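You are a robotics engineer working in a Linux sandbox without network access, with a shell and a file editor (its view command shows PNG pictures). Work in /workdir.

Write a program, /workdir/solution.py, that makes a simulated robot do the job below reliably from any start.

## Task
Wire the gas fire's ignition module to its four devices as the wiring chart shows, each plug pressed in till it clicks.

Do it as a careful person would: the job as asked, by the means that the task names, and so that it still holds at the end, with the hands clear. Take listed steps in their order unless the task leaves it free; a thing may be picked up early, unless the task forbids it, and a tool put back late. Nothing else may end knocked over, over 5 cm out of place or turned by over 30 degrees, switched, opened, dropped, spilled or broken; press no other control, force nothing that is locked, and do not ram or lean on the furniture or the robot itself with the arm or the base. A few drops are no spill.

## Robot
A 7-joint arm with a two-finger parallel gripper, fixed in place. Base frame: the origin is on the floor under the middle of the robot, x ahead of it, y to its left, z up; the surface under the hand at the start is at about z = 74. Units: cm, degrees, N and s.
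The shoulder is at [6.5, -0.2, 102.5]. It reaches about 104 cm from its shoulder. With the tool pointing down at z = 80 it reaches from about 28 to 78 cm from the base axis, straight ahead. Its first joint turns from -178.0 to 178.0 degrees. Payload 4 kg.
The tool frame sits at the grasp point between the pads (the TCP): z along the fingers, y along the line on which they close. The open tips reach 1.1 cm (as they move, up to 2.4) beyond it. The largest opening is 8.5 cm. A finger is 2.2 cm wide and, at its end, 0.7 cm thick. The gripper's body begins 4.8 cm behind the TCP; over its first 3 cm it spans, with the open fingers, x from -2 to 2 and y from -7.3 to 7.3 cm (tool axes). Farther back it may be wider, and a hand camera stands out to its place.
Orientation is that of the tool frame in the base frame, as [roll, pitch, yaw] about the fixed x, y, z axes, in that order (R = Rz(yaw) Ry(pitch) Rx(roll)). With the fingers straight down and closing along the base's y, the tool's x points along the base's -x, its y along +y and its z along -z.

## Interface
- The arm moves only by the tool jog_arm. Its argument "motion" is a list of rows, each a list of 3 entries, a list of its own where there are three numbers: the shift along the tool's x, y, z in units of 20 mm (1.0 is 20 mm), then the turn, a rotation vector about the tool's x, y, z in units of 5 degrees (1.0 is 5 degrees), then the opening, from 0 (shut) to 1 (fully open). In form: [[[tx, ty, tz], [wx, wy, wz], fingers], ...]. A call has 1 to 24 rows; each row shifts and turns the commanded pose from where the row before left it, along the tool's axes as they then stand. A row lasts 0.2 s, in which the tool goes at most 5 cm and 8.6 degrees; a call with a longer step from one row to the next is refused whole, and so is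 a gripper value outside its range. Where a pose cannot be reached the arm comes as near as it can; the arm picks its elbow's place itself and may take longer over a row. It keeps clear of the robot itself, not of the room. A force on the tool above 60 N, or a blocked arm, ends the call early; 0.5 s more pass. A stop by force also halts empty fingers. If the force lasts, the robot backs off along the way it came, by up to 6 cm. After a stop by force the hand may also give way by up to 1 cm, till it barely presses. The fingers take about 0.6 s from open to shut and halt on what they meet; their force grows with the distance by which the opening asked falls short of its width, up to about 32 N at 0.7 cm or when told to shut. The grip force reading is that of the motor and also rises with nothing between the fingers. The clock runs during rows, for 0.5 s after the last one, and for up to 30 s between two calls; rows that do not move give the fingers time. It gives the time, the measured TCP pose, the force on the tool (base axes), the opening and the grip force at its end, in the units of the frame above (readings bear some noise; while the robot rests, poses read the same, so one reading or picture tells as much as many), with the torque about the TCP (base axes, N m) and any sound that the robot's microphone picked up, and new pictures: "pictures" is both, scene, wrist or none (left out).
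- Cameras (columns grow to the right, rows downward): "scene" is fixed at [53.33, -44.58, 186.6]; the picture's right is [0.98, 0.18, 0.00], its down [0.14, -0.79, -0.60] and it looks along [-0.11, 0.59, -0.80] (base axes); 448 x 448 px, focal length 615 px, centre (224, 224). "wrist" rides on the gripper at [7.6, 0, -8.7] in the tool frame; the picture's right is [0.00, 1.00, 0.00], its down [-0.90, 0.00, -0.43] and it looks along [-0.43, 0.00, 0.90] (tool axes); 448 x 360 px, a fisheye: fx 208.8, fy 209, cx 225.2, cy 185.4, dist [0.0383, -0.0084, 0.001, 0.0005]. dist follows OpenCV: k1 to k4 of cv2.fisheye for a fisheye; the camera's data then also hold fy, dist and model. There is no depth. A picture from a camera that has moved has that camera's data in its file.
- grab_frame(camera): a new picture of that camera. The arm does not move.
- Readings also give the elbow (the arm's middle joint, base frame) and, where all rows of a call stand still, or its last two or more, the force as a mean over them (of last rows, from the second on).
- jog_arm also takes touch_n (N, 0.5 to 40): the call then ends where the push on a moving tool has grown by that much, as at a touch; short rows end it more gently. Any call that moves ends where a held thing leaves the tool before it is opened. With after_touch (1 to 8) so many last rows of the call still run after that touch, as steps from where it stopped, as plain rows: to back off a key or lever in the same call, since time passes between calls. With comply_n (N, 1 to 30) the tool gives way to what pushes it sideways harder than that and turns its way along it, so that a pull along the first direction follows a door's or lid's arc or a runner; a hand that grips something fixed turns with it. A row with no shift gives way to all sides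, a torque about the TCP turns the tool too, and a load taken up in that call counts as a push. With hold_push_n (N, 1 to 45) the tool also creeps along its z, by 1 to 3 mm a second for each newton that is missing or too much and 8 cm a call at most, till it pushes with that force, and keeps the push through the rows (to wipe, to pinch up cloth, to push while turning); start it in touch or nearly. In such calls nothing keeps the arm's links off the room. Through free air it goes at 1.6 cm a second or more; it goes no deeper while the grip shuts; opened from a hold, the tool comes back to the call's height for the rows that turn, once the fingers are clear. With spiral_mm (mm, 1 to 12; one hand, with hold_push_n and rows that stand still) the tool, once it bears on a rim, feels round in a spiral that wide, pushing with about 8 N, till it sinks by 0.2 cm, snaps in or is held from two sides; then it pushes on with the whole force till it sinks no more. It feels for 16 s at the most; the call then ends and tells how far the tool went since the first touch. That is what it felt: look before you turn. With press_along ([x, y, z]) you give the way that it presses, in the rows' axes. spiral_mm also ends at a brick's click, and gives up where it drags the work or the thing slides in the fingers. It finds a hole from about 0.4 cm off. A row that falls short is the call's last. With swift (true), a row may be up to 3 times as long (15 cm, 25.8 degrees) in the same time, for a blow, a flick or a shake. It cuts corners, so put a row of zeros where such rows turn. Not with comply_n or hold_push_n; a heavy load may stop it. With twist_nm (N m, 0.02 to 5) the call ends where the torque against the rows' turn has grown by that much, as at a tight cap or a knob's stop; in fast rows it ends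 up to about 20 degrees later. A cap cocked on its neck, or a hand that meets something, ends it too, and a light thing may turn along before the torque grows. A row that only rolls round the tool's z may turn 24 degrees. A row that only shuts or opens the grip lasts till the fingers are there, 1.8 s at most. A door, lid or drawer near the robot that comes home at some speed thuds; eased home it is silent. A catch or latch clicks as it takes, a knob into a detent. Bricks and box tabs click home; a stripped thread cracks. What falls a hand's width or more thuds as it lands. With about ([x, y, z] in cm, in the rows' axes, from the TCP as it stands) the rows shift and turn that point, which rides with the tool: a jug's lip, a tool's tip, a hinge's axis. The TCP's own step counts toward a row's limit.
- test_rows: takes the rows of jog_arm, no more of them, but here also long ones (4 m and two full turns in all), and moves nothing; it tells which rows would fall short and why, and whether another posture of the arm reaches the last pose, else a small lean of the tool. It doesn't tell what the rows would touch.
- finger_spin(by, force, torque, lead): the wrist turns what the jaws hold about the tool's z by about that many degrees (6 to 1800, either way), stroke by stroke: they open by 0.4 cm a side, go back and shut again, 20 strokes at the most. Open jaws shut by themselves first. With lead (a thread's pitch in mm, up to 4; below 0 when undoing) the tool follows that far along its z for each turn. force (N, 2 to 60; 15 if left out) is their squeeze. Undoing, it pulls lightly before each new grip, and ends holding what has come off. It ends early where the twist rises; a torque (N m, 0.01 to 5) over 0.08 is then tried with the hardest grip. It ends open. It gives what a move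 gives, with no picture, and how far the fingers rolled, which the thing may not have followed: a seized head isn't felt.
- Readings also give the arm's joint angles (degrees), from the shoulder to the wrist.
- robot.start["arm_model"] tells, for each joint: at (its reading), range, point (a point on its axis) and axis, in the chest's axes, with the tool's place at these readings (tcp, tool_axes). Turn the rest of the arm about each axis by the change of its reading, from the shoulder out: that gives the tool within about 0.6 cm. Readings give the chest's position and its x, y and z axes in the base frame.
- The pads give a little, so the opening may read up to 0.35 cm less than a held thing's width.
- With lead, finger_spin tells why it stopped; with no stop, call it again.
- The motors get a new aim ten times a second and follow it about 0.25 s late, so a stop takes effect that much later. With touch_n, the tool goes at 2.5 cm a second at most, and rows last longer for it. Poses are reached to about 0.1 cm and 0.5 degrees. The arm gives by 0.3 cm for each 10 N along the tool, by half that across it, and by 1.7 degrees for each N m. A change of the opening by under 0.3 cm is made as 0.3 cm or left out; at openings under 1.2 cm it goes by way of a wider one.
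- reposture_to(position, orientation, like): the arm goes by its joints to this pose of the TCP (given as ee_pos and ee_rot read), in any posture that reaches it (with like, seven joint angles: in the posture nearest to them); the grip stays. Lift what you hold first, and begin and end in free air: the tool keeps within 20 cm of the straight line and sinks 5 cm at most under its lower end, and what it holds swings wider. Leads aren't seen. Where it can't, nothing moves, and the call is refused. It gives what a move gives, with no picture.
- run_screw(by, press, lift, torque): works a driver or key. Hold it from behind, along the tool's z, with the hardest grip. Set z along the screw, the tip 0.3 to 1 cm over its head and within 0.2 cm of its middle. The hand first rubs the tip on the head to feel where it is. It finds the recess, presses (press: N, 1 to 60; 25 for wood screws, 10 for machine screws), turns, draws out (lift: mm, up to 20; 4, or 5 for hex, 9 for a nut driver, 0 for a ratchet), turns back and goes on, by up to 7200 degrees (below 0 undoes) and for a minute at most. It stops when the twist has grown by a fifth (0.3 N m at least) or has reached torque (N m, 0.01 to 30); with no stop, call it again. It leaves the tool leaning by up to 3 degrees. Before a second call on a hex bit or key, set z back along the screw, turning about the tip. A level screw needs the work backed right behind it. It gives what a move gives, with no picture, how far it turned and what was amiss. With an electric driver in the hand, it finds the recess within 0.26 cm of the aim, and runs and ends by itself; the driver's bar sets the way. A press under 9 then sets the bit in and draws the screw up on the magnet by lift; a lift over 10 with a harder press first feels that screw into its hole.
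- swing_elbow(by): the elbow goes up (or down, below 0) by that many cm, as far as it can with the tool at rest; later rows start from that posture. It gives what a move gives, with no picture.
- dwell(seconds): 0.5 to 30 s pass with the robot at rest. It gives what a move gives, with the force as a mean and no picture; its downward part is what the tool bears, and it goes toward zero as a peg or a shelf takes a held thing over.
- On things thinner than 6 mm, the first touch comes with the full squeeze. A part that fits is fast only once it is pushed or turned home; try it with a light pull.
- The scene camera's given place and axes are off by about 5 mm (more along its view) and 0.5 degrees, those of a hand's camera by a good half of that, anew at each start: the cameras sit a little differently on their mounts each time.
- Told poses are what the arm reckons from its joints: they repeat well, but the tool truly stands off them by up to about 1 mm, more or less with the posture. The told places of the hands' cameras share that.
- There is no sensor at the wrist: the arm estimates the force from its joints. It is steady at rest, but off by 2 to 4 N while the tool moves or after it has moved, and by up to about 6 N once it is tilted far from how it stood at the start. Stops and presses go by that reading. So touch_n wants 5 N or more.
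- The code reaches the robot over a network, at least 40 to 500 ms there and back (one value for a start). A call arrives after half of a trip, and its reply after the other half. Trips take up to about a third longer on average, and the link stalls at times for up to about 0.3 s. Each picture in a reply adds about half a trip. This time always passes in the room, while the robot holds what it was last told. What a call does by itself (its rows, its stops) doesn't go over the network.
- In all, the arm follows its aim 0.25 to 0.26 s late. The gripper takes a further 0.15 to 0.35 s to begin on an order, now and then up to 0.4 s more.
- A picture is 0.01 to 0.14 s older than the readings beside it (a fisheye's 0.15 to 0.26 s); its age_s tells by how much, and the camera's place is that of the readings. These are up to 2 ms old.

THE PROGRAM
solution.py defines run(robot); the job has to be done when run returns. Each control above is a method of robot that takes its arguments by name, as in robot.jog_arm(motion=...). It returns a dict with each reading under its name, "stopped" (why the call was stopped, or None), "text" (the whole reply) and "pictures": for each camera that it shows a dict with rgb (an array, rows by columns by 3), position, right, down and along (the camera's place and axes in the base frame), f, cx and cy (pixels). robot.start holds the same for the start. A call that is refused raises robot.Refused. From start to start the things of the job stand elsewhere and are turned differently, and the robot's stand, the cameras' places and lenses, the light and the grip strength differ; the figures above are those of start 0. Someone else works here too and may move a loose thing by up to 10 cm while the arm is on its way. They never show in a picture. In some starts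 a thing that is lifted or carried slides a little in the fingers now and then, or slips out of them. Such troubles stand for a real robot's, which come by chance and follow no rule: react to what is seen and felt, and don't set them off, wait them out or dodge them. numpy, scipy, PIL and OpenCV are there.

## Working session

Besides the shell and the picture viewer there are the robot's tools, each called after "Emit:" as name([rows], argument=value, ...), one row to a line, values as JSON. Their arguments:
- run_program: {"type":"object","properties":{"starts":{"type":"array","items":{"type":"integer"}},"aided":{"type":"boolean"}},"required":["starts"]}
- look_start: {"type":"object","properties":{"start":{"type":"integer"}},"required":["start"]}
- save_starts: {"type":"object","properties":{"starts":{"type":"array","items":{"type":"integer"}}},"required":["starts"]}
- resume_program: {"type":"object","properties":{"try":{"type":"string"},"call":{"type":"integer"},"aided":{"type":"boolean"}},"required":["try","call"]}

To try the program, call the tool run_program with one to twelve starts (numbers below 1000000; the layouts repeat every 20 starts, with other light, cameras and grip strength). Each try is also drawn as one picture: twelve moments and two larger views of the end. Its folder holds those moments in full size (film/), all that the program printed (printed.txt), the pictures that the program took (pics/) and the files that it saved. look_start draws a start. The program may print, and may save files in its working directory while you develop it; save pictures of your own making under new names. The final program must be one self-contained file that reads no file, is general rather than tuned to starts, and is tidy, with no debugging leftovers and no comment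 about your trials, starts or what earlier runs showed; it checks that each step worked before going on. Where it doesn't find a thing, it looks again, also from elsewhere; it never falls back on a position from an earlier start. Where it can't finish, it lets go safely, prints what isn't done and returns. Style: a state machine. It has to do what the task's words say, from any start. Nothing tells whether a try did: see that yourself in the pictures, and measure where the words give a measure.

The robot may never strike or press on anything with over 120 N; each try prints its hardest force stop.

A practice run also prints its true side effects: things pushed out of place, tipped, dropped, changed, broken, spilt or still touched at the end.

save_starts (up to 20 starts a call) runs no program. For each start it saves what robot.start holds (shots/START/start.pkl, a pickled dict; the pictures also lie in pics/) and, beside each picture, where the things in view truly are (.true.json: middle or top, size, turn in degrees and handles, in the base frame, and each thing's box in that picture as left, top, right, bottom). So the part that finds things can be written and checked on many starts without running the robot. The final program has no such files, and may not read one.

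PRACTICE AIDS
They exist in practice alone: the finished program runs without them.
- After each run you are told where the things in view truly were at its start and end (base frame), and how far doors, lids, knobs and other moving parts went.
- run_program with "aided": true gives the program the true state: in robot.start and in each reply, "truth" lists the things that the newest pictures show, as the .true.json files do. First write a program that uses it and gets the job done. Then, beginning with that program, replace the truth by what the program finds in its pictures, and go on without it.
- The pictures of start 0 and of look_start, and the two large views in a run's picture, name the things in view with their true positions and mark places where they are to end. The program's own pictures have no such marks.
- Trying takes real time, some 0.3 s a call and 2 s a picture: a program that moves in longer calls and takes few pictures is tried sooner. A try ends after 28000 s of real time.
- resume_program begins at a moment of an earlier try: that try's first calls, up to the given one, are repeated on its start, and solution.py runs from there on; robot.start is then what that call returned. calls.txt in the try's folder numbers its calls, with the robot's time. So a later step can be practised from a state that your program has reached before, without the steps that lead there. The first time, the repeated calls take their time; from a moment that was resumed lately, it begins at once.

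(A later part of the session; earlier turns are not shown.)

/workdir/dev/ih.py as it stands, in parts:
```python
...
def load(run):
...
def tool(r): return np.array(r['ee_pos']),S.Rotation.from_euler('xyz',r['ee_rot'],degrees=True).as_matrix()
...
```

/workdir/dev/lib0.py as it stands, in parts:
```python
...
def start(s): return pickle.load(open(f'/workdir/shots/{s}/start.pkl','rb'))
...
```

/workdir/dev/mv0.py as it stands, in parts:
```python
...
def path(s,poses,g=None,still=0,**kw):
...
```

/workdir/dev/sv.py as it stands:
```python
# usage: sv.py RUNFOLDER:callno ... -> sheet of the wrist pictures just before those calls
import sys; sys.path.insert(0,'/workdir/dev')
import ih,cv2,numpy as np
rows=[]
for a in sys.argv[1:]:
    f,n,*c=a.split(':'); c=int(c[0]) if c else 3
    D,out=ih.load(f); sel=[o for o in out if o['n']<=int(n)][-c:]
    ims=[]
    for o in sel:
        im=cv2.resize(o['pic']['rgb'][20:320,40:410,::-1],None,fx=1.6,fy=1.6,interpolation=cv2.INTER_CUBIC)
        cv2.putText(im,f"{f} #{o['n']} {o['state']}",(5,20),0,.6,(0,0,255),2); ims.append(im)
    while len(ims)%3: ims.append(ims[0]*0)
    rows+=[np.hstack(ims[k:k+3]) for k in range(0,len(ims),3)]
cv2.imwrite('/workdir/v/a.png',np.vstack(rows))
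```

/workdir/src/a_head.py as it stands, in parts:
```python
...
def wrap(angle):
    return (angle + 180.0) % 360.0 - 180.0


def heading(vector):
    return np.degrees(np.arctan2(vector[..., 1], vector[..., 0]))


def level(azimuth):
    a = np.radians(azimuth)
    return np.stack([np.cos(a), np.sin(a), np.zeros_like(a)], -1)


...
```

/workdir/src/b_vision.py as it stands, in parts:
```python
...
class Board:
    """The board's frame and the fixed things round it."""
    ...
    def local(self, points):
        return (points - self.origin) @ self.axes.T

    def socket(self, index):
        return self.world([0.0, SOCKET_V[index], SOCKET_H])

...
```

```bash
cd /workdir && cat > dev/jt.py <<'E'
import sys; sys.path.insert(0,'/workdir/dev')
import ih,numpy as np; S=ih.S
D,out=ih.load(sys.argv[1]); b=S.Board(*D['board'])
np.set_printoptions(precision=1,suppress=True,linewidth=200)
last=None
for n,name,st,kw,r,p in D['log']:
    if int(sys.argv[2])<=n<=int(sys.argv[3]) and 'ee_pos' in r:
        J=np.array(r['joint angles'])
        if last is not None and np.abs(J-last).max()<6 and name=='jog_arm': continue
        last=J
        P,A=ih.tool(r); az=S.heading(A[:,1])+90; print(n,name[:4],st,b.local(P),'az %.0f tilt %.0f'%(S.wrap(az-b.azimuth),np.degrees(np.arctan2(A[:,2]@S.level(az),-A[2,2]))),'J',J.round().astype(int),'elb',np.array(r['elbow']).round(),len(kw.get('motion',[])),(r['stopped'] or '')[:30])
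E
python3 dev/jt.py 017_start7 100 240; python3 - <<'E'
import pickle
d=pickle.load(open('/workdir/shots/7/start.pkl','rb')); print(d['arm_model'])
E
```

```text
100 jog_ regrip [26.  -5.3  2.4] az -60 tilt 57 J [  39   85   68  118   30  -21 -117] elb [ 39.  25. 106.] 2 
106 jog_ carry [21.2 -5.6  7.7] az -33 tilt 30 J [ 17  57  71 121  77 -49 -99] elb [ 40.   9. 125.] 8 
107 jog_ carry [ 2.9  8.7 10.7] az 76 tilt -33 J [ 58  56  80 129 147 -42 -63] elb [ 25.  29. 126.] 18 
108 jog_ carry [ 0.4 15.3  9.6] az 76 tilt -33 J [ 71  59  82 131 145 -48 -71] elb [ 19.  34. 124.] 3 
137 jog_ let_go [ 1.9 21.2 16.5] az 75 tilt -34 J [ 81  57  91 120 154 -67 -81] elb [ 13.  35. 125.] 15 
139 jog_ survey [ 1.9 21.1 24. ] az 75 tilt 0 J [ 84  25 109 122 154 -69 -68] elb [  9.  18. 140.] 6 
140 jog_ survey [15. 21. 24.] az 0 tilt -0 J [  53   49   99  101  132  -90 -129] elb [ 26.  25. 130.] 13 
141 jog_ survey [13.9  0.  24. ] az -0 tilt 0 J [  21   46   89   94  134  -86 -108] elb [ 35.  10. 131.] 7 
142 jog_ survey [ 14.9 -21.   23.9] az -0 tilt -0 J [ -16   54   75   64  129  -95 -103] elb [ 39. -11. 127.] 7 
143 jog_ survey [ -1.  -11.1  24. ] az -0 tilt 0 J [  2  39  90 103 140 -80 -84] elb [ 33.  -0. 135.] 7 
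144 jog_ survey [-1.1 11.  24. ] az 0 tilt 0 J [ 51  44 121 123 143 -84 -97] elb [ 26.  22. 133.] 7 
146 jog_ approach [14.6  0.2  7.2] az 68 tilt -0 J [ 12  51  64 106 126 -59 -38] elb [ 38.   6. 129.] 17 
151 jog_ set_down [11.4 19.9  4. ] az 120 tilt 0 J [ 34  42  49 122 128 -40  -8] elb [ 30.  15. 134.] 12 
154 jog_ lean_back [12.6 18.1  2.5] az 120 tilt 57 J [  -9   70   30   80  133 -100   -3] elb [ 45.  -7. 117.] 10 
157 jog_ carry [ 9.1 16.6  7.6] az 81 tilt 30 J [  2  43  47 122 118 -68 -11] elb [ 35.   0. 133.] 9 
158 jog_ carry [ 6.3  8.6 10.1] az -74 tilt -33 J [   4   62   75  105  125 -101 -161] elb [ 44.   2. 121.] 24 
159 jog_ carry [0.5 4.5 9.1] az -73 tilt -33 J [  -4   63   75  108  129  -98 -151] elb [ 44.  -4. 121.] 3 
172 jog_ let_go [ 2.4 -1.4 16. ] az -73 tilt -34 J [ -11   59   76   93  134 -107 -156] elb [ 41.  -8. 124.] 15 
174 jog_ survey [ 2.5 -1.3 24.1] az -73 tilt -0 J [  21   46  105  110  136  -87 -160] elb [ 35.  10. 131.] 6 
175 jog_ survey [ 14.9 -21.   23.9] az -0 tilt -0 J [ -18   51   68   64  134  -91 -106] elb [ 37. -11. 129.] 13 
176 jog_ survey [14.   0.  23.9] az -0 tilt -0 J [  19   39   79   94  141  -80 -115] elb [ 32.   8. 135.] 7 
177 jog_ survey [15. 21. 24.] az -0 tilt -0 J [  54   40   89  101  140  -81 -138] elb [ 23.  22. 134.] 7 
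178 jog_ survey [-1.  11.  23.9] az -0 tilt -0 J [  64   25  113  123  155  -69 -120] elb [ 15.  16. 140.] 7 
179 jog_ survey [ -1. -11.  24.] az -0 tilt -0 J [  0  32  80 103 147 -74 -92] elb [ 29.  -1. 138.] 7 
181 jog_ approach [10.5  5.4 24. ] az 109 tilt -0 J [ 18  19  54 104 163 -66 -30] elb [ 20.   4. 142.] 16 
182 jog_ approach [16.2 13.5  7.1] az 163 tilt -0 J [ 12  36  30 111 153 -40  18] elb [ 31.   5. 136.] 15 
187 jog_ set_down [15.8 14.3  4.1] az 120 tilt 0 J [ 18  42  38 113 139 -40 -14] elb [ 33.   8. 134.] 11 
190 jog_ lean_back [17.1 12.2  2.5] az 120 tilt 57 J [ -19   74   22   61  138 -106  -12] elb [ 44. -14. 114.] 10 
199 jog_ carry [14.2 13.8  7.6] az 115 tilt 30 J [ -5  48  32  95 140 -76 -11] elb [ 37.  -3. 130.] 6 
200 jog_ carry [ 5.6 20.4 10.3] az 96 tilt -33 J [ 76  50  72 127 157 -39 -78] elb [ 15.  32. 129.] 10 
201 jog_ carry [-0.2 24.2  9.3] az 95 tilt -33 J [ 89  51  73 132 154 -41 -84] elb [  8.  33. 128.] 3 
213 jog_ let_go [-0.7 30.5 16. ] az 96 tilt -34 J [101  49  82 121 162 -61 -94] elb [  1.  32. 130.] 15 
215 jog_ survey [-0.8 30.5 23.9] az 96 tilt -0 J [108  23 110 122 157 -68 -71] elb [  2.  17. 141.] 6 
216 jog_ survey [15.  20.9 24. ] az -0 tilt -0 J [  54   47   97  101  134  -87 -131] elb [ 25.  24. 131.] 16 
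217 jog_ survey [14. -0. 24.] az -0 tilt 0 J [  20   43   86   94  136  -84 -110] elb [ 34.   9. 133.] 7 
218 jog_ survey [ 15.  -20.9  24. ] az 0 tilt 0 J [ -17   52   73   64  130  -93 -104] elb [ 38. -11. 128.] 7 
219 jog_ survey [ -1.  -10.9  24. ] az -0 tilt 0 J [  2  37  87 103 142 -78 -86] elb [ 32.  -0. 136.] 7 
220 jog_ survey [-1. 11. 24.] az -0 tilt -0 J [  53   41  119  123  145  -82 -101] elb [ 24.  21. 134.] 7 
222 jog_ approach [10.9  1.6 23.9] az -92 tilt -0 J [  16   72  124  100  117 -118 -176] elb [ 45.  10. 115.] 21 
223 jog_ approach [11.2  1.3 10.5] az -95 tilt -0 J [  14   90  119  112  101 -117 -175] elb [ 47.   9. 102.] 7 
225 jog_ survey [10.9  1.3 18. ] az -95 tilt -0 J [  14   80  123  106  110 -118 -175] elb [ 47.   9. 109.] 3 
230 jog_ survey [10.7  1.3 15.8] az 5 tilt 0 J [ 22  60  97 109 121 -87 -87] elb [ 40.  12. 123.] 16 
232 jog_ survey [10.7  1.3 24. ] az 5 tilt -0 J [ 24  53 103 100 129 -94 -92] elb [ 38.  12. 127.] 4 
233 jog_ survey [15.  21.1 24. ] az 0 tilt -0 J [  51   59  109  101  125 -100 -122] elb [ 30.  27. 124.] 7 
234 jog_ survey [14.  -0.1 23.9] az 0 tilt 0 J [  20   54   98   94  127  -94 -101] elb [ 39.  10. 127.] 7 
235 jog_ survey [ 15. -21.  24.] az -0 tilt -0 J [ -15   58   85   64  120 -100 -100] elb [ 41. -11. 124.] 7 
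236 jog_ survey [ -1.  -10.9  24. ] az -0 tilt 0 J [  2  47  99 103 134 -88 -76] elb [ 37.  -0. 131.] 7 
237 jog_ survey [-1. 11. 24.] az -0 tilt 0 J [ 44  53 126 123 139 -94 -87] elb [ 32.  22. 127.] 7 
239 jog_ approach [10.8  1.6 23.9] az -92 tilt 0 J [  16   72  124  101  117 -117 -175] elb [ 45.  10. 115.] 21 
240 jog_ approach [11.1  1.4 11.6] az -95 tilt -0 J [  14   89  120  111  103 -118 -175] elb [ 47.   9. 103.] 7 
{'at': [-17.96, 26.34, -51.17, 90.86, 21.2, 72.96, 143.38], 'range': [[-175.0, 175.0], [-126.0, 126.0], [-175.0, 175.0], [2.0, 145.0], [-175.0, 175.0], [-117.0, 117.0], [-175.0, 175.0]], 'point': [[6.0, 0.0, -12.84], [5.83, -0.51, 0.0], [14.52, -4.0, 18.85], [23.09, -6.36, 37.93], [38.81, 6.04, 32.07], [46.94, 12.09, 28.98], [46.95, 12.11, 12.24]], 'axis': [[0.0, 0.0, 1.0], [0.3084, 0.9513, 0.0], [-0.422, 0.1368, -0.8962], [-0.4708, 0.8117, 0.3456], [-0.7684, -0.5698, 0.2915], [-0.5957, 0.8032, -0.0004], [-0.0015, -0.0007, 1.0]], 'slides': [False, False, False, False, False, False, False], 'tcp': [46.98, 12.12, -1.97], 'tool_axes': [[-1.0, 0.0009, -0.0015], [0.0009, 1.0, 0.0007], [0.0015, 0.0007, -1.0]]}
```

```bash
cd /workdir && sed -n '1,400p' runs/017_start7/calls.txt | grep -n -i "repost" | head; python3 - <<'E'
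import sys; sys.path.insert(0,'dev')
import ih,numpy as np,glob
for f in sorted(glob.glob('runs/017_*')):
    import pickle
    D=pickle.load(open(f+'/log.pkl','rb'))
    ns=[e[0] for e in D['log']]
    print(f,[(n,np.round(r['joint angles']).astype(int).tolist(),np.round(kw['like']).astype(int).tolist()) for n,name,st,kw,r,p in D['log'] if name=='reposture_to'][:4])
E
sed -n '140,150p' runs/017_start7/calls.txt | cut -c1-300
```

```text
87:87 197.1 s reposture_to
310:310 765.9 s reposture_to
runs/017_start0 [(49, [3, 11, -16, 107, 3, 62, 25], [17, 20, 0, 90, 0, 70, 28]), (88, [34, 7, -22, 113, 3, 61, -12], [55, 20, 0, 90, 0, 70, -10]), (222, [32, 7, -24, 113, 3, 61, -14], [55, 20, 0, 90, 0, 70, -10]), (368, [3, 12, -17, 107, 4, 62, 24], [17, 20, 0, 90, 0, 70, 28])]
runs/017_start10 [(89, [-25, -3, -37, 122, -2, 60, -10], [14, 20, 0, 90, 0, 70, -14]), (251, [-45, 3, -11, 117, 0, 61, 33], [-34, 20, 0, 90, 0, 70, 33])]
runs/017_start11 [(133, [50, 14, -14, 104, 4, 62, -20], [61, 20, 0, 90, 0, 70, -16])]
runs/017_start12 [(87, [-28, -4, -28, 123, -2, 61, 2], [2, 20, 0, 90, 0, 70, -2]), (127, [-30, -4, -29, 123, -2, 61, 2], [2, 20, 0, 90, 0, 70, -2]), (228, [-29, -4, -28, 123, -2, 60, 1], [2, 20, 0, 90, 0, 70, -2]), (320, [-48, 7, -8, 112, 1, 61, 39], [-41, 20, 0, 90, 0, 70, 41])]
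runs/017_start14 []
runs/017_start2 [(90, [-26, -4, -25, 123, -2, 60, 1], [2, 20, 0, 90, 0, 70, -2]), (139, [-32, -4, -31, 123, -2, 60, 2], [2, 20, 0, 90, 0, 70, -3]), (299, [-53, 7, -12, 112, 1, 61, 40], [-41, 20, 0, 90, 0, 70, 41])]
runs/017_start3 [(252, [-55, 2, -25, 118, 1, 60, 29], [-30, 20, 0, 90, 0, 70, 30])]
runs/017_start5 [(3, [-35, 7, -20, 108, 3, 65, 14], [-17, 20, 0, 90, 0, 70, 17]), (108, [-26, -4, -26, 123, -2, 60, 1], [2, 20, 0, 90, 0, 70, -2]), (145, [-28, -4, -27, 123, -2, 60, 1], [2, 20, 0, 90, 0, 70, -2]), (231, [-45, 45, 17, 52, -12, 85, 59], [-52, 20, 0, 90, 0, 70, 52])]
runs/017_start6 [(87, [-40, -4, -28, 123, -2, 60, 12], [-10, 20, 0, 90, 0, 70, 9]), (260, [-38, -3, -26, 122, -2, 60, 13], [-9, 20, 0, 90, 0, 70, 9]), (283, [-42, -3, -31, 123, -2, 60, 13], [-9, 20, 0, 90, 0, 70, 9]), (308, [-37, -3, -26, 123, -2, 60, 12], [-9, 20, 0, 90, 0, 70, 9])]
runs/017_start7 [(87, [-62, -2, -39, 121, -1, 60, 23], [-20, 20, 0, 90, 0, 70, 21]), (317, [-57, 16, -6, 101, 2, 63, 50], [-52, 20, 0, 90, 0, 70, 52])]
runs/017_start8 [(147, [28, 19, -4, 96, 1, 65, 12], [32, 20, 0, 90, 0, 70, 13])]
runs/017_start9 [(56, [17, 14, -12, 103, 3, 62, 15], [27, 20, 0, 90, 0, 70, 18]), (96, [50, 14, -14, 104, 4, 63, -19], [61, 20, 0, 90, 0, 70, -16])]
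140 308.2 s jog_arm
141 310.1 s jog_arm
142 312.1 s jog_arm
143 314.1 s jog_arm
144 316.1 s jog_arm
145 327.3 s jog_arm
146 327.9 s test_rows
147 329.1 s jog_arm
148 330.6 s jog_arm
149 332.3 s jog_arm
150 342.7 s jog_arm
```

```bash
cd /workdir && python3 dev/jt.py 017_start7 45 101; python3 dev/jt.py 017_start5 232 312
```

```text
45 jog_ survey [ -6.9 -17.5  24. ] az -151 tilt -0 J [-45  19  26  98  -9  65 -77] elb [ 16. -10. 142.] 6 
46 jog_ survey [ 15.  -20.9  24. ] az 0 tilt 0 J [-50  40 -10  62   6  79  42] elb [ 23. -21. 135.] 24 
47 jog_ survey [14.  0. 24.] az 0 tilt -0 J [-37  22 -14  92   6  67  22] elb [ 18. -10. 142.] 7 
48 jog_ survey [15.1 21.  24. ] az -0 tilt 0 J [-13  18 -19  99   7  64  -8] elb [ 18.  -3. 143.] 7 
49 jog_ survey [-1.  11.1 24. ] az -0 tilt 0 J [-31  -2 -10 122   0  60  21] elb [  4.   0. 144.] 7 
50 jog_ survey [ -1.  -11.   23.9] az -0 tilt -0 J [-51  16   2 101   0  64  53] elb [ 13.  -9. 143.] 7 
51 jog_ approach [ 12.3 -19.6   7.5] az -65 tilt 0 J [-39  46  13  84 -12  52 -10] elb [ 29. -19. 132.] 17 
56 jog_ set_down [ 16.1 -24.3   4.4] az -75 tilt -0 J [-40  55  15  69 -15  57 -18] elb [ 32. -23. 126.] 7 
59 jog_ lean_back [ 15.4 -22.    2.4] az -75 tilt 57 J [  2  66  40 119 -30 -30 -37] elb [ 45.   0. 119.] 10 
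65 jog_ carry [ 11.9 -19.5   7.7] az -46 tilt 30 J [-44  36   3 118  28  -4 -29] elb [ 23. -18. 137.] 8 
66 jog_ carry [ 6.5 -8.6 10.5] az 66 tilt -33 J [-46  42 -40 112  67  67  31] elb [ 25. -21. 134.] 19 
67 jog_ carry [ 0.7 -4.7  9.6] az 66 tilt -33 J [-45  38 -40 125  68  63  21] elb [ 24. -19. 136.] 3 
79 jog_ let_go [ 3.3  0.9 16.2] az 66 tilt -34 J [-39  32 -47 118  55  73  26] elb [ 23. -15. 138.] 15 
81 jog_ survey [ 3.3  0.9 24. ] az 66 tilt 0 J [-85  22 -68 108  22  65  76] elb [  6. -15. 142.] 6 
82 jog_ survey [15.  21.1 23.9] az 0 tilt -0 J [-31  23 -46  98  18  66 -19] elb [ 19.  -9. 141.] 12 
83 jog_ survey [13.9 -0.  23.9] az -0 tilt -0 J [-56  28 -43  91  19  69   9] elb [ 16. -16. 140.] 7 
84 jog_ survey [ 15. -21.  24.] az -0 tilt -0 J [-62  44 -37  61  25  82  30] elb [ 19. -26. 133.] 7 
85 jog_ survey [ -1.1 -11.   24. ] az -0 tilt 0 J [-85  21 -44 100  16  65  36] elb [  7. -15. 142.] 7 
86 jog_ survey [-1.1 11.  23.9] az 0 tilt 0 J [-77  -2 -54 121  -1  60  24] elb [  5.   1. 144.] 7 
87 repo survey [-1.1 10.9 23.9] az 0 tilt 0 J [-62  -2 -39 121  -1  60  23] elb [  5.   1. 144.] 0 
88 jog_ approach [10.7 -3.7 23.9] az -121 tilt 0 J [-46  21 -18  94   7  66 -95] elb [ 16. -11. 142.] 18 
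89 jog_ approach [ 17.2 -11.9   7.2] az 171 tilt 0 J [ -38   44   -1   87    2   49 -153] elb [ 29. -18. 133.] 17 
94 jog_ set_down [26.7 -6.3  4.1] az -60 tilt -0 J [-43  57 -32  74  32  58 -54] elb [ 31. -24. 126.] 23 
97 jog_ lean_back [25.5 -4.2  2.5] az -60 tilt 57 J [  41   84   67  119   30  -19 -118] elb [ 38.  27. 106.] 10 
232 jog_ fetch [ 3.8 18.4 14.9] az -40 tilt 0 J [ 17  13   1 126   0  41 -56] elb [ 15.   2. 143.] 21 
233 jog_ fetch [ 3.8 18.4 11.7] az -40 tilt 0 J [ 17  17   1 128   0  34 -55] elb [ 18.   3. 143.] 7 
238 jog_ recover [ 3.3 18.6  5.9] az -40 tilt -0 J [ 17  26   1 133  -1  21 -55] elb [ 24.   5. 140.] 12 stopped in row 10: the force o
240 jog_ survey [ 3.3 18.6 18. ] az -40 tilt -0 J [ 18   9   2 123   0  48 -56] elb [ 13.   2. 144.] 4 
241 jog_ survey [ 3.3 18.5 24. ] az -40 tilt 0 J [ 18   3   2 116   0  60 -56] elb [  8.   0. 144.] 3 
242 jog_ survey [15.1 21.  23.9] az 0 tilt -0 J [ 13  19  -2  97   1  65 -16] elb [ 19.   3. 142.] 8 
243 jog_ survey [13.9 -0.  24. ] az -0 tilt -0 J [-11  17   4  99  -1  64  16] elb [ 18.  -3. 143.] 7 
244 jog_ survey [ 15.  -21.   23.9] az -0 tilt 0 J [-33  30   9  79  -5  72  42] elb [ 23. -12. 139.] 7 
245 jog_ survey [ -1. -11.  24.] az -0 tilt 0 J [-33   6   9 113  -1  61  43] elb [  9.  -3. 144.] 7 
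246 jog_ survey [-1.2 11.1 23.9] az 0 tilt -0 J [-11  -4 -12 124  -1  61   0] elb [  3.   0. 144.] 7 
247 jog_ approach [-3.3  7.4 24. ] az -119 tilt -0 J [ -24   -7  -15  126   -2   61 -108] elb [  1.   2. 144.] 17 
248 jog_ approach [-4.6  5.3  8.9] az 172 tilt 12 J [-142  -45 -100  134  -45   59 -114] elb [ 29.  20. 132.] 17 
251 jog_ take [-4.8  5.3  4.4] az 173 tilt 12 J [-148  -50 -108  137  -55   53 -106] elb [ 33.  18. 129.] 4 
253 jog_ set_down [15.   7.8  4.2] az -105 tilt 51 J [-126  -74 -120   92  -14   62 -106] elb [ 28.  34. 114.] 24 
256 jog_ lean_back [15.   8.   2.3] az -105 tilt 57 J [-125  -81 -120   87  -14   66 -109] elb [ 29.  35. 109.] 2 
271 jog_ carry [11.5  5.9  7.6] az -98 tilt 30 J [-130  -51 -122  113  -18   42  -86] elb [ 26.  26. 128.] 6 
272 jog_ carry [ 0.7  0.2 10.3] az -70 tilt -33 J [-176  -75  -88  111  -54  113   41] elb [ 47.   4. 113.] 10 
275 jog_ clear_socket [0.7 0.5 8.1] az -70 tilt -33 J [-175  -82  -84  112  -58  117   44] elb [ 48.   5. 107.] 5 
276 jog_ clear_socket [2.7 0.3 8. ] az -70 tilt -34 J [-175  -77  -91  109  -59  112   36] elb [ 47.   5. 111.] 4 
277 jog_ clear_socket [0.8 0.4 8.1] az -70 tilt -33 J [-175  -80  -86  112  -58  115   43] elb [ 47.   5. 109.] 4 
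285 jog_ clear_socket [3.8 0.3 8. ] az -70 tilt -33 J [-175  -72  -97  108  -58  107   31] elb [ 46.   4. 115.] 6 
286 jog_ clear_socket [0.7 0.5 8.1] az -70 tilt -33 J [-175  -79  -88  112  -58  114   42] elb [ 47.   4. 110.] 6 
305 jog_ survey [ 0.6  0.5 18. ] az -69 tilt -33 J [-174  -56  -95  107  -43  107   27] elb [ 41.   5. 126.] 4 
306 jog_ survey [ 0.7  0.5 24. ] az -69 tilt 0 J [-140  -51  -61  118  -44   92   20] elb [ 31.  22. 128.] 6 
307 jog_ survey [15.  21.  23.9] az 0 tilt -0 J [-119  -54  -81   95  -52   95   39] elb [ 22.  30. 127.] 12 
308 jog_ survey [13.9 -0.  24. ] az -0 tilt -0 J [-146  -47  -86   98  -47   88   65] elb [ 31.  18. 131.] 7 
309 jog_ survey [ 14.9 -16.9  23.9] az 0 tilt 0 J [-176  -52  -91   83  -53   93   79] elb [ 40.   4. 128.] 7 
310 jog_ survey [ -1.  -10.8  24.1] az -0 tilt 0 J [-161  -42  -76  112  -41   83   96] elb [ 33.  10. 133.] 6 
311 jog_ survey [-0.9 11.  24.1] az -0 tilt -0 J [-120  -56  -53  122  -42   98   76] elb [ 23.  31. 125.] 7 
312 repo survey [-0.9 10.9 24.2] az -0 tilt -0 J [-28  -4 -28 122  -2  61   1] elb [  3.   1. 144.] 0 
```

```bash
cd /workdir && grep -n "t=\|SOCKET\|carry\|heard\|END" runs/017_start14/printed.txt | cut -c1-230 | tail -32; python3 - <<'E'
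import pickle,glob,collections
c=collections.Counter()
for f in sorted(glob.glob('runs/01[3-7]_*')):
    try: D=pickle.load(open(f+'/log.pkl','rb'))
    except: continue
    for n,name,st,kw,r,p in D['log']:
        for l in r['text'].split('\n'):
            if l.startswith('heard'): c[st,l[:80]]+=1
for k,v in c.items(): print(k,v)
E
```

```text
4:  SOCKET 6 try 1 g [ 20.64 -20.84   0.63] az-156 dip0 m0.85 | err [-0.02  0.03  0.03] ang 1 tilt 90 cost 4.2
7:    carry [([9.0, -19.0, 9.0], -127), ([-0.0, -14.0, 6.0], -155), ([-0.0, -14.0, 5.0], -155)] room/slack/drag [ 1.38 25.29  0.  ] maxF 4
11:    t=112 filled [6] loops {'g': '10/-0..21'} h [('g', 0.1, 2)]
12:  SOCKET 5 try 1 g [ 22.51 -27.73   0.63] az-45 dip-0 m0.93 | err [-0.03 -0.02  0.03] ang 3 tilt 90 cost 3.9
15:    carry [([21.0, -22.0, 4.0], 0), ([6.0, -10.0, 9.0], 122), ([0.0, -6.0, 5.0], 122)] room/slack/drag [ 1.52 16.69  0.  ] maxF 3
19:    t=193 filled [5, 6] loops {'g': '11/-2..1'} h [('g', 0.1, 1)]
20:  SOCKET 1 try 1 r [18.65 -1.09  0.63] az157 dip0 m0.93 | err [0.02 0.   0.03] ang 0 tilt 90 cost 3.6
23:    carry [([12.0, 21.0, 4.0], 106), ([7.0, 13.0, 9.0], 110), ([0.0, 14.0, 5.0], 110)] room/slack/drag [ 1.45 28.28  0.  ] maxF 3
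27:    t=283 filled [1, 5, 6] loops {'r': '9/-0..13', 'g': '10/-1..6'} h [('g', 0.1, 1)]
28:  SOCKET 2 try 1 r [ 13.84 -10.18   0.63] az-78 dip0 m0.92 | err [-0.07  0.07  0.03] ang 11 tilt 90 cost 1.3
31:    carry [([15.0, -5.0, 4.0], -81), ([6.0, 2.0, 6.0], -103), ([-0.0, 6.0, 5.0], -103)] room/slack/drag [ 1.33 44.17  0.  ] maxF 4
35:    t=360 filled [1, 2, 5, 6] loops {'r': '10/-1..11', 'g': '9/-1..6'} h [('g', 0.1, 1)]
36:  SOCKET 0 try 1 b [21.08  3.    0.63] az-173 dip0 m0.84 | err [-0.04  0.01  0.03] ang 1 tilt 90 cost 4.3
39:    carry [([23.0, 12.0, 4.0], -36), ([6.0, 18.0, 6.0], 122), ([0.0, 22.0, 5.0], 122)] room/slack/drag [ 1.18 29.12  0.  ] maxF 3
45:    t=475 filled [0, 1, 2, 5, 6] loops {'r': '10/-1..11', 'b': '10/-0..13', 'g': '11/-2..1'} h [('b', 0.1, 4), ('g', 0.1, 1)]
46:  SOCKET 3 try 1 b [13.21 14.39  0.63] az-76 dip0 m0.82 | err [-0.07  0.01  0.03] ang 179 tilt 90 cost 1.8
50:    carry [([16.0, 10.0, 4.0], -82), ([6.0, 6.0, 9.0], -108), ([0.0, 2.0, 5.0], -108)] room/slack/drag [ 1.38 46.18  0.  ] maxF 9
55:    t=558 filled [0, 1, 2, 3, 5, 6] loops {'r': '10/-0..9', 'b': '9/-0..2', 'g': '9/-1..6'} h [('b', 0.3, 4), ('g', 0.1, 1)]
56:  SOCKET 7 try 1 y [20.66 23.76  0.63] az-150 dip0 m0.91 | err [-0.01  0.11  0.03] ang 0 tilt 90 cost 5.2
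59:    carry [([12.0, -29.0, 4.0], -108), ([2.0, -29.0, 6.0], -117), ([-0.0, -22.0, 5.0], -117)] room/slack/drag [ 1.36 14.24  0.  ] maxF 3
64:    t=658 filled [0, 1, 2, 3, 5, 6, 7] loops {'r': '9/-1..9', 'b': '9/-0..2', 'y': '10/0..14', 'g': '9/-1..6'} h [('b', 0.3, 4), ('g', 0.1, 1)]
65:  SOCKET 4 try 1 y [14.18 -2.24  0.63] az80 dip-0 m0.80 | err [ 0.07 -0.07  0.03] ang 5 tilt 90 cost 7.1
68:    carry [([16.0, -4.0, 4.0], 50), ([6.0, -6.0, 6.0], 7), ([-0.0, -2.0, 5.0], 7)] room/slack/drag [ 1.23 11.58  0.  ] maxF 4
73:    t=730 filled [0, 1, 2, 3, 4, 5, 6, 7] loops {'r': '10/-0..10', 'b': '9/-3..2', 'y': '11/-1..7', 'g': '10/-1..6'} h [('b', 0.3, 4), ('g', 0.1, 1)]
75:END red plug [-0.05 13.47  5.  ] 1
76:END red plug [0.03 6.33 5.  ] 0
77:END blue plug [0.03 2.09 5.  ] 2
78:END blue plug [ 0.01 22.31  5.3 ] 4
79:END yellow plug [-0.03 -2.08  5.  ] 1
80:END yellow plug [  0.06 -22.52   5.  ] 0
81:END green plug [ -0.02 -13.54   5.1 ] 1
82:END green plug [-0.03 -6.33  5.  ] 1
('press', 'heard: snap') 138
('survey', 'heard: pop, thud') 1
('survey', 'heard: thud') 1
```

```bash
cd /workdir && grep -n "t=.*filled" runs/017_start0/printed.txt | cut -c1-200; ls runs/017_start14; cat runs/017_start14/*.txt | grep -i -v "^ \|^\[" | tail -30 | cut -c1-200 | grep -v " s jog"
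```

```text
3:    t=40 filled [] loops {} h []
12:    t=137 filled [6] loops {'g': '11/-0..12'} h []
21:    t=233 filled [5, 6] loops {'g': '13/-10..-0'} h []
31:    t=337 filled [1, 5, 6] loops {'r': '10/-0..18', 'g': '13/-10..-0'} h []
39:    t=427 filled [1, 2, 5, 6] loops {'r': '16/-0..11', 'g': '13/-10..-0'} h []
49:    t=554 filled [0, 1, 2, 5, 6] loops {'r': '16/-0..11', 'b': '11/-1..10', 'g': '13/-10..0'} h []
58:    t=613 filled [0, 1, 2, 5, 6] loops {'r': '10/-0..14', 'b': '11/-0..13', 'g': '13/-10..-0'} h [('r', 0.2, 3), ('r', 0.1, 2)]
67:    t=734 filled [0, 1, 2, 3, 5, 6] loops {'r': '9/0..14', 'b': '11/-1..6', 'g': '13/-10..-0'} h [('r', 0.2, 1), ('r', 0.1, 1)]
75:    t=854 filled [0, 1, 2, 3, 5, 6, 7] loops {'r': '9/0..14', 'b': '11/-1..6', 'y': '12/-0..12', 'g': '13/-10..-0'} h [('r', 0.2, 1), ('r', 0.1, 1)]
83:    t=936 filled [0, 1, 2, 3, 4, 5, 6, 7] loops {'r': '9/0..14', 'b': '11/-1..6', 'y': '11/-2..1', 'g': '13/-10..-0'} h [('r', 0.2, 1), ('r', 0.1, 1)]
calls.txt
film
film.png
log.pkl
pics
printed.txt
solution.py
All eight plugs have clicked home.
END red plug [-0.05 13.47  5.  ] 1
END red plug [0.03 6.33 5.  ] 0
END blue plug [0.03 2.09 5.  ] 2
END blue plug [ 0.01 22.31  5.3 ] 4
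END yellow plug [-0.03 -2.08  5.  ] 1
END yellow plug [  0.06 -22.52   5.  ] 0
END green plug [ -0.02 -13.54   5.1 ] 1
END green plug [-0.03 -6.33  5.  ] 1
RESULT filled 8 tries [1, 1, 1, 1, 1, 1, 1, 1] real 1036
```

```bash
cd /workdir && python3 - <<'E'
import pickle,glob,numpy as np,sys
sys.path.insert(0,'dev'); import ih; S=ih.S
D=pickle.load(open('runs/017_start14/log.pkl','rb')); b=S.Board(*D['board'])
last=None
for n,name,st,kw,r,p in D['log']:
    for t in r.get('truth',[]):
        if t['name']=='blue plug' and np.linalg.norm(np.array(t['centre'])-b.socket(0))<2.2:
            if (t['centre'],t['tilt'])!=last: print(n,st,t)
            last=(t['centre'],t['tilt'])
E
python3 dev/calls.py 017_start14 190 215; python3 dev/sv.py 017_start14:232:6
```

```text
189 press {'name': 'blue plug', 'centre': [30.9, 34.5, 79.7], 'size': [1.3, 1.3, 5.0], 'yaw': -103.0, 'tilt': 1, 'foot_top_z': [77.2, 82.2]}
191 press {'name': 'blue plug', 'centre': [30.9, 34.5, 79.6], 'size': [1.3, 1.3, 5.0], 'yaw': -103.0, 'tilt': 2, 'foot_top_z': [77.1, 82.1]}
192 press {'name': 'blue plug', 'centre': [30.9, 34.5, 79.5], 'size': [1.3, 1.3, 5.0], 'yaw': -103.0, 'tilt': 2, 'foot_top_z': [77.0, 82.0]}
193 press {'name': 'blue plug', 'centre': [30.9, 34.5, 79.4], 'size': [1.3, 1.3, 5.0], 'yaw': -104.0, 'tilt': 2, 'foot_top_z': [76.9, 81.9]}
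194 press {'name': 'blue plug', 'centre': [30.9, 34.5, 79.2], 'size': [1.3, 1.3, 5.0], 'yaw': -104.0, 'tilt': 2, 'foot_top_z': [76.7, 81.7]}
195 press {'name': 'blue plug', 'centre': [30.9, 34.5, 79.1], 'size': [1.3, 1.3, 5.0], 'yaw': -104.0, 'tilt': 2, 'foot_top_z': [76.6, 81.6]}
196 press {'name': 'blue plug', 'centre': [30.9, 34.5, 79.0], 'size': [1.3, 1.3, 5.0], 'yaw': -104.0, 'tilt': 2, 'foot_top_z': [76.6, 81.5]}
197 let_go {'name': 'blue plug', 'centre': [30.9, 34.5, 79.1], 'size': [1.3, 1.3, 5.0], 'yaw': -104.0, 'tilt': 1, 'foot_top_z': [76.6, 81.5]}
198 let_go {'name': 'blue plug', 'centre': [31.1, 34.5, 79.1], 'size': [1.3, 1.3, 5.0], 'yaw': -104.0, 'tilt': 4, 'foot_top_z': [76.6, 81.6]}
222 carry {'name': 'blue plug', 'centre': [31.1, 34.4, 79.3], 'size': [1.3, 1.3, 5.0], 'yaw': -102.0, 'tilt': 4, 'foot_top_z': [76.7, 81.8]}
190 press [-0.99 24.08  7.76] az 122 tilt -33 F [2.76 0.5  4.6 ] w 1.32 39.5 3 
191 press [-1.   24.1   7.64] az 122 tilt -33 F [ 0.28 -0.14 10.4 ] w 1.32 39.5 3 
192 press [-0.99 24.09  7.6 ] az 122 tilt -33 F [-0.07 -0.78 14.8 ] w 1.32 39.5 3 
193 press [-1.03 24.09  7.49] az 121 tilt -33 F [-1.62 -1.63 21.2 ] w 1.32 40.1 3 
194 press [-1.   24.07  7.29] az 121 tilt -33 F [-1.2  -0.78 23.1 ] w 1.32 39.7 3 
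195 press [-1.02 24.11  7.14] az 121 tilt -33 F [-3.04 -0.36 26.3 ] w 1.28 39.5 3 
196 press [-1.01 24.12  7.09] az 121 tilt -34 F [-2.26  0.14 30.2 ] w 1.28 39.5 3 
197 let_go [-1.01 24.09  7.11] az 121 tilt -33 F [ 4.95 -0.14  0.4 ] w 1.28 39.8 1 
198 let_go [-1.01 24.09  7.11] az 121 tilt -33 F [0.49 1.2  0.7 ] w 2.16 0.0 3 
199 let_go [-4.24 29.31 16.34] az 122 tilt -33 F [1.77 0.07 0.9 ] w 2.16 0.1 15 
200 survey [-4.19 29.25 17.99] az 122 tilt -33 F [ 0.99  0.57 -1.1 ] w 2.16 0.0 1 
201 survey [-4.24 29.39 24.03] az 122 tilt -0 F [-1.27  1.7  -2.6 ] w 2.16 0.1 6 
202 survey [14.97 20.92 24.  ] az -0 tilt -0 F [ 1.55  1.56 -1.8 ] w 8.53 0.0 20 
203 survey [13.99 -0.05 24.  ] az -0 tilt 0 F [-0.36  2.05 -1.8 ] w 8.53 0.1 7 
204 survey [ 14.13 -20.43  23.95] az 0 tilt -0 F [-0.71  1.27 -1.3 ] w 8.53 0.1 7 
205 survey [ -0.98 -10.95  24.  ] az 0 tilt -0 F [-1.06  1.91 -1.9 ] w 8.53 0.0 6 
206 survey [-0.94 10.97 24.02] az -0 tilt 0 F [ 0.21  2.19 -0.2 ] w 8.53 0.0 7 
207 approach [13.2  14.36  7.33] az -77 tilt 12 F [ 0.21  2.19 -0.2 ] w 3.64 0.1 18 
209 take [13.38 14.    4.59] az -76 tilt -0 F [-0.78  1.77  0.1 ] w 3.04 0.0 4 
210 take [13.28 13.94  2.59] az -76 tilt 0 F [ 0.14  0.28 -2.2 ] w 3.04 0.0 4 
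211 take [13.33 14.04  2.67] az -76 tilt 0 F [-1.34  1.06 -1.9 ] w 1.28 40.9 3 
212 set_down [19.04 11.64  4.14] az -75 tilt 0 F [ 1.27  0.57 -1.2 ] w 1.28 40.5 7 
213 set_down [19.1  11.58  2.68] az -75 tilt -0 F [ 0.07  2.05 -0.3 ] w 1.28 40.8 3 
214 lean_back [19.1  11.61  2.68] az -75 tilt -0 F [ 0.14  1.98 -0.1 ] w 1.48 0.8 3 
215 lean_back [18.48 14.06  2.46] az -75 tilt 57 F [ 1.13 -0.14 -2.  ] w 1.48 0.1 10 
```

View /workdir/v/a.png

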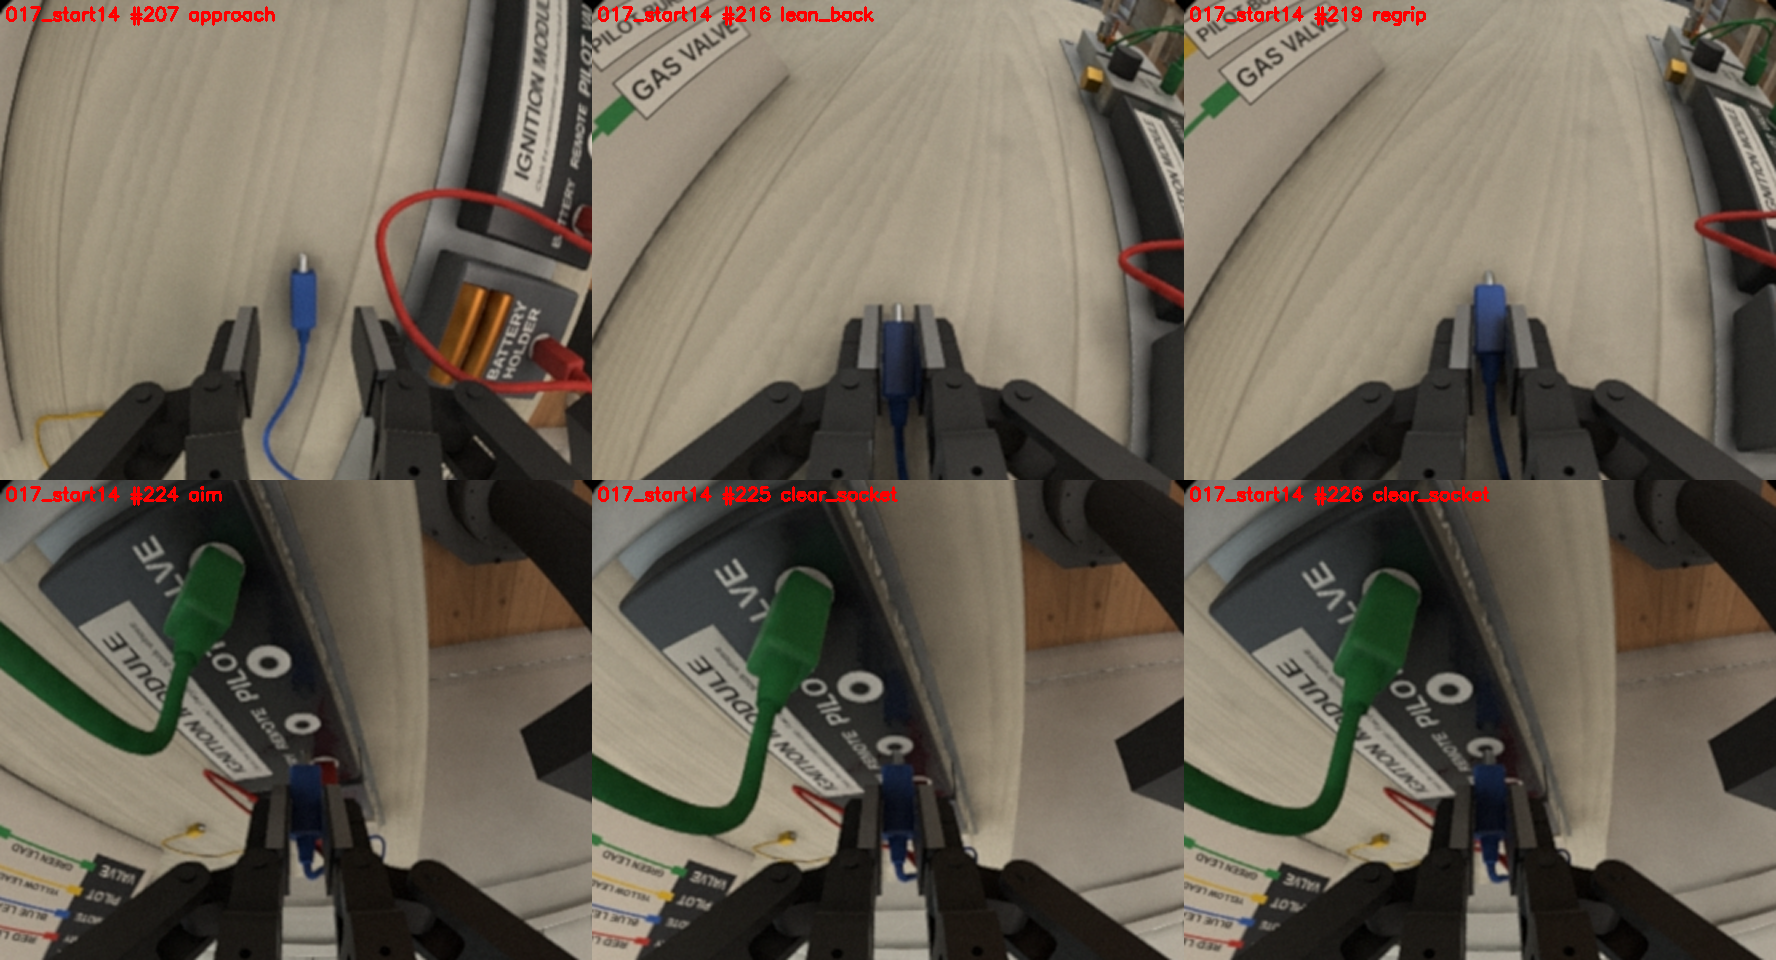

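```bash
cd /workdir && python3 dev/calls.py 017_start14 216 226; python3 - <<'E'
import sys; sys.path.insert(0,'/workdir/dev')
import ih,cv2,numpy as np
D,out=ih.load('017_start14')
sv=[o for o in out if o['state']=='survey' and 200<o['n']<250]
print([o['n'] for o in sv])
ims=[]
for o in [sv[k] for k in (0,1,4,5,6,7,8,9)]:
    im=cv2.resize(o['pic']['rgb'][60:330,60:400,::-1],None,fx=1.4,fy=1.4,interpolation=cv2.INTER_CUBIC); cv2.putText(im,str(o['n']),(5,20),0,.6,(0,0,255),2); ims.append(im)
cv2.imwrite('v/a.png',np.vstack([np.hstack(ims[:4]),np.hstack(ims[4:])]))
E
```

```text
216 lean_back [18.47 14.03  2.43] az -75 tilt 57 F [ 1.06 -0.35 -1.8 ] w 1.28 40.3 3 
217 regrip [18.47 14.03  2.43] az -75 tilt 57 F [ 1.2  -0.35 -1.7 ] w 3.16 0.0 3 
218 regrip [17.97 15.6   2.44] az -75 tilt 57 F [ 1.27  0.28 -0.6 ] w 3.16 0.0 2 
219 regrip [17.97 15.6   2.46] az -75 tilt 57 F [ 1.27  1.27 -0.1 ] w 1.32 40.9 3 
221 carry [16.01 13.41  7.74] az -82 tilt 30 F [ 1.55  1.27 -1.  ] w 1.32 40.8 6 
222 carry [ 5.21  4.28 13.66] az -107 tilt -33 F [ 0.35  2.33 -1.8 ] w 1.32 40.2 10 
223 carry [-0.54  0.72  9.58] az -108 tilt -33 F [ 1.12  8.49 -1.5 ] w 1.32 40.6 4 
224 aim [-0.6   0.45  9.65] az -108 tilt -33 F [ 3.95  8.63 -2.5 ] w 1.32 40.8 3 
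225 clear_socket [-0.68  0.27  8.54] az -108 tilt -33 F [ 0.14  5.66 -2.9 ] w 1.32 40.4 4 
226 clear_socket [-0.74  0.3   8.47] az -108 tilt -33 F [ 1.69  4.53 -3.  ] w 1.32 40.6 3 
[202, 203, 204, 205, 206, 239, 240, 241, 242, 243]
```

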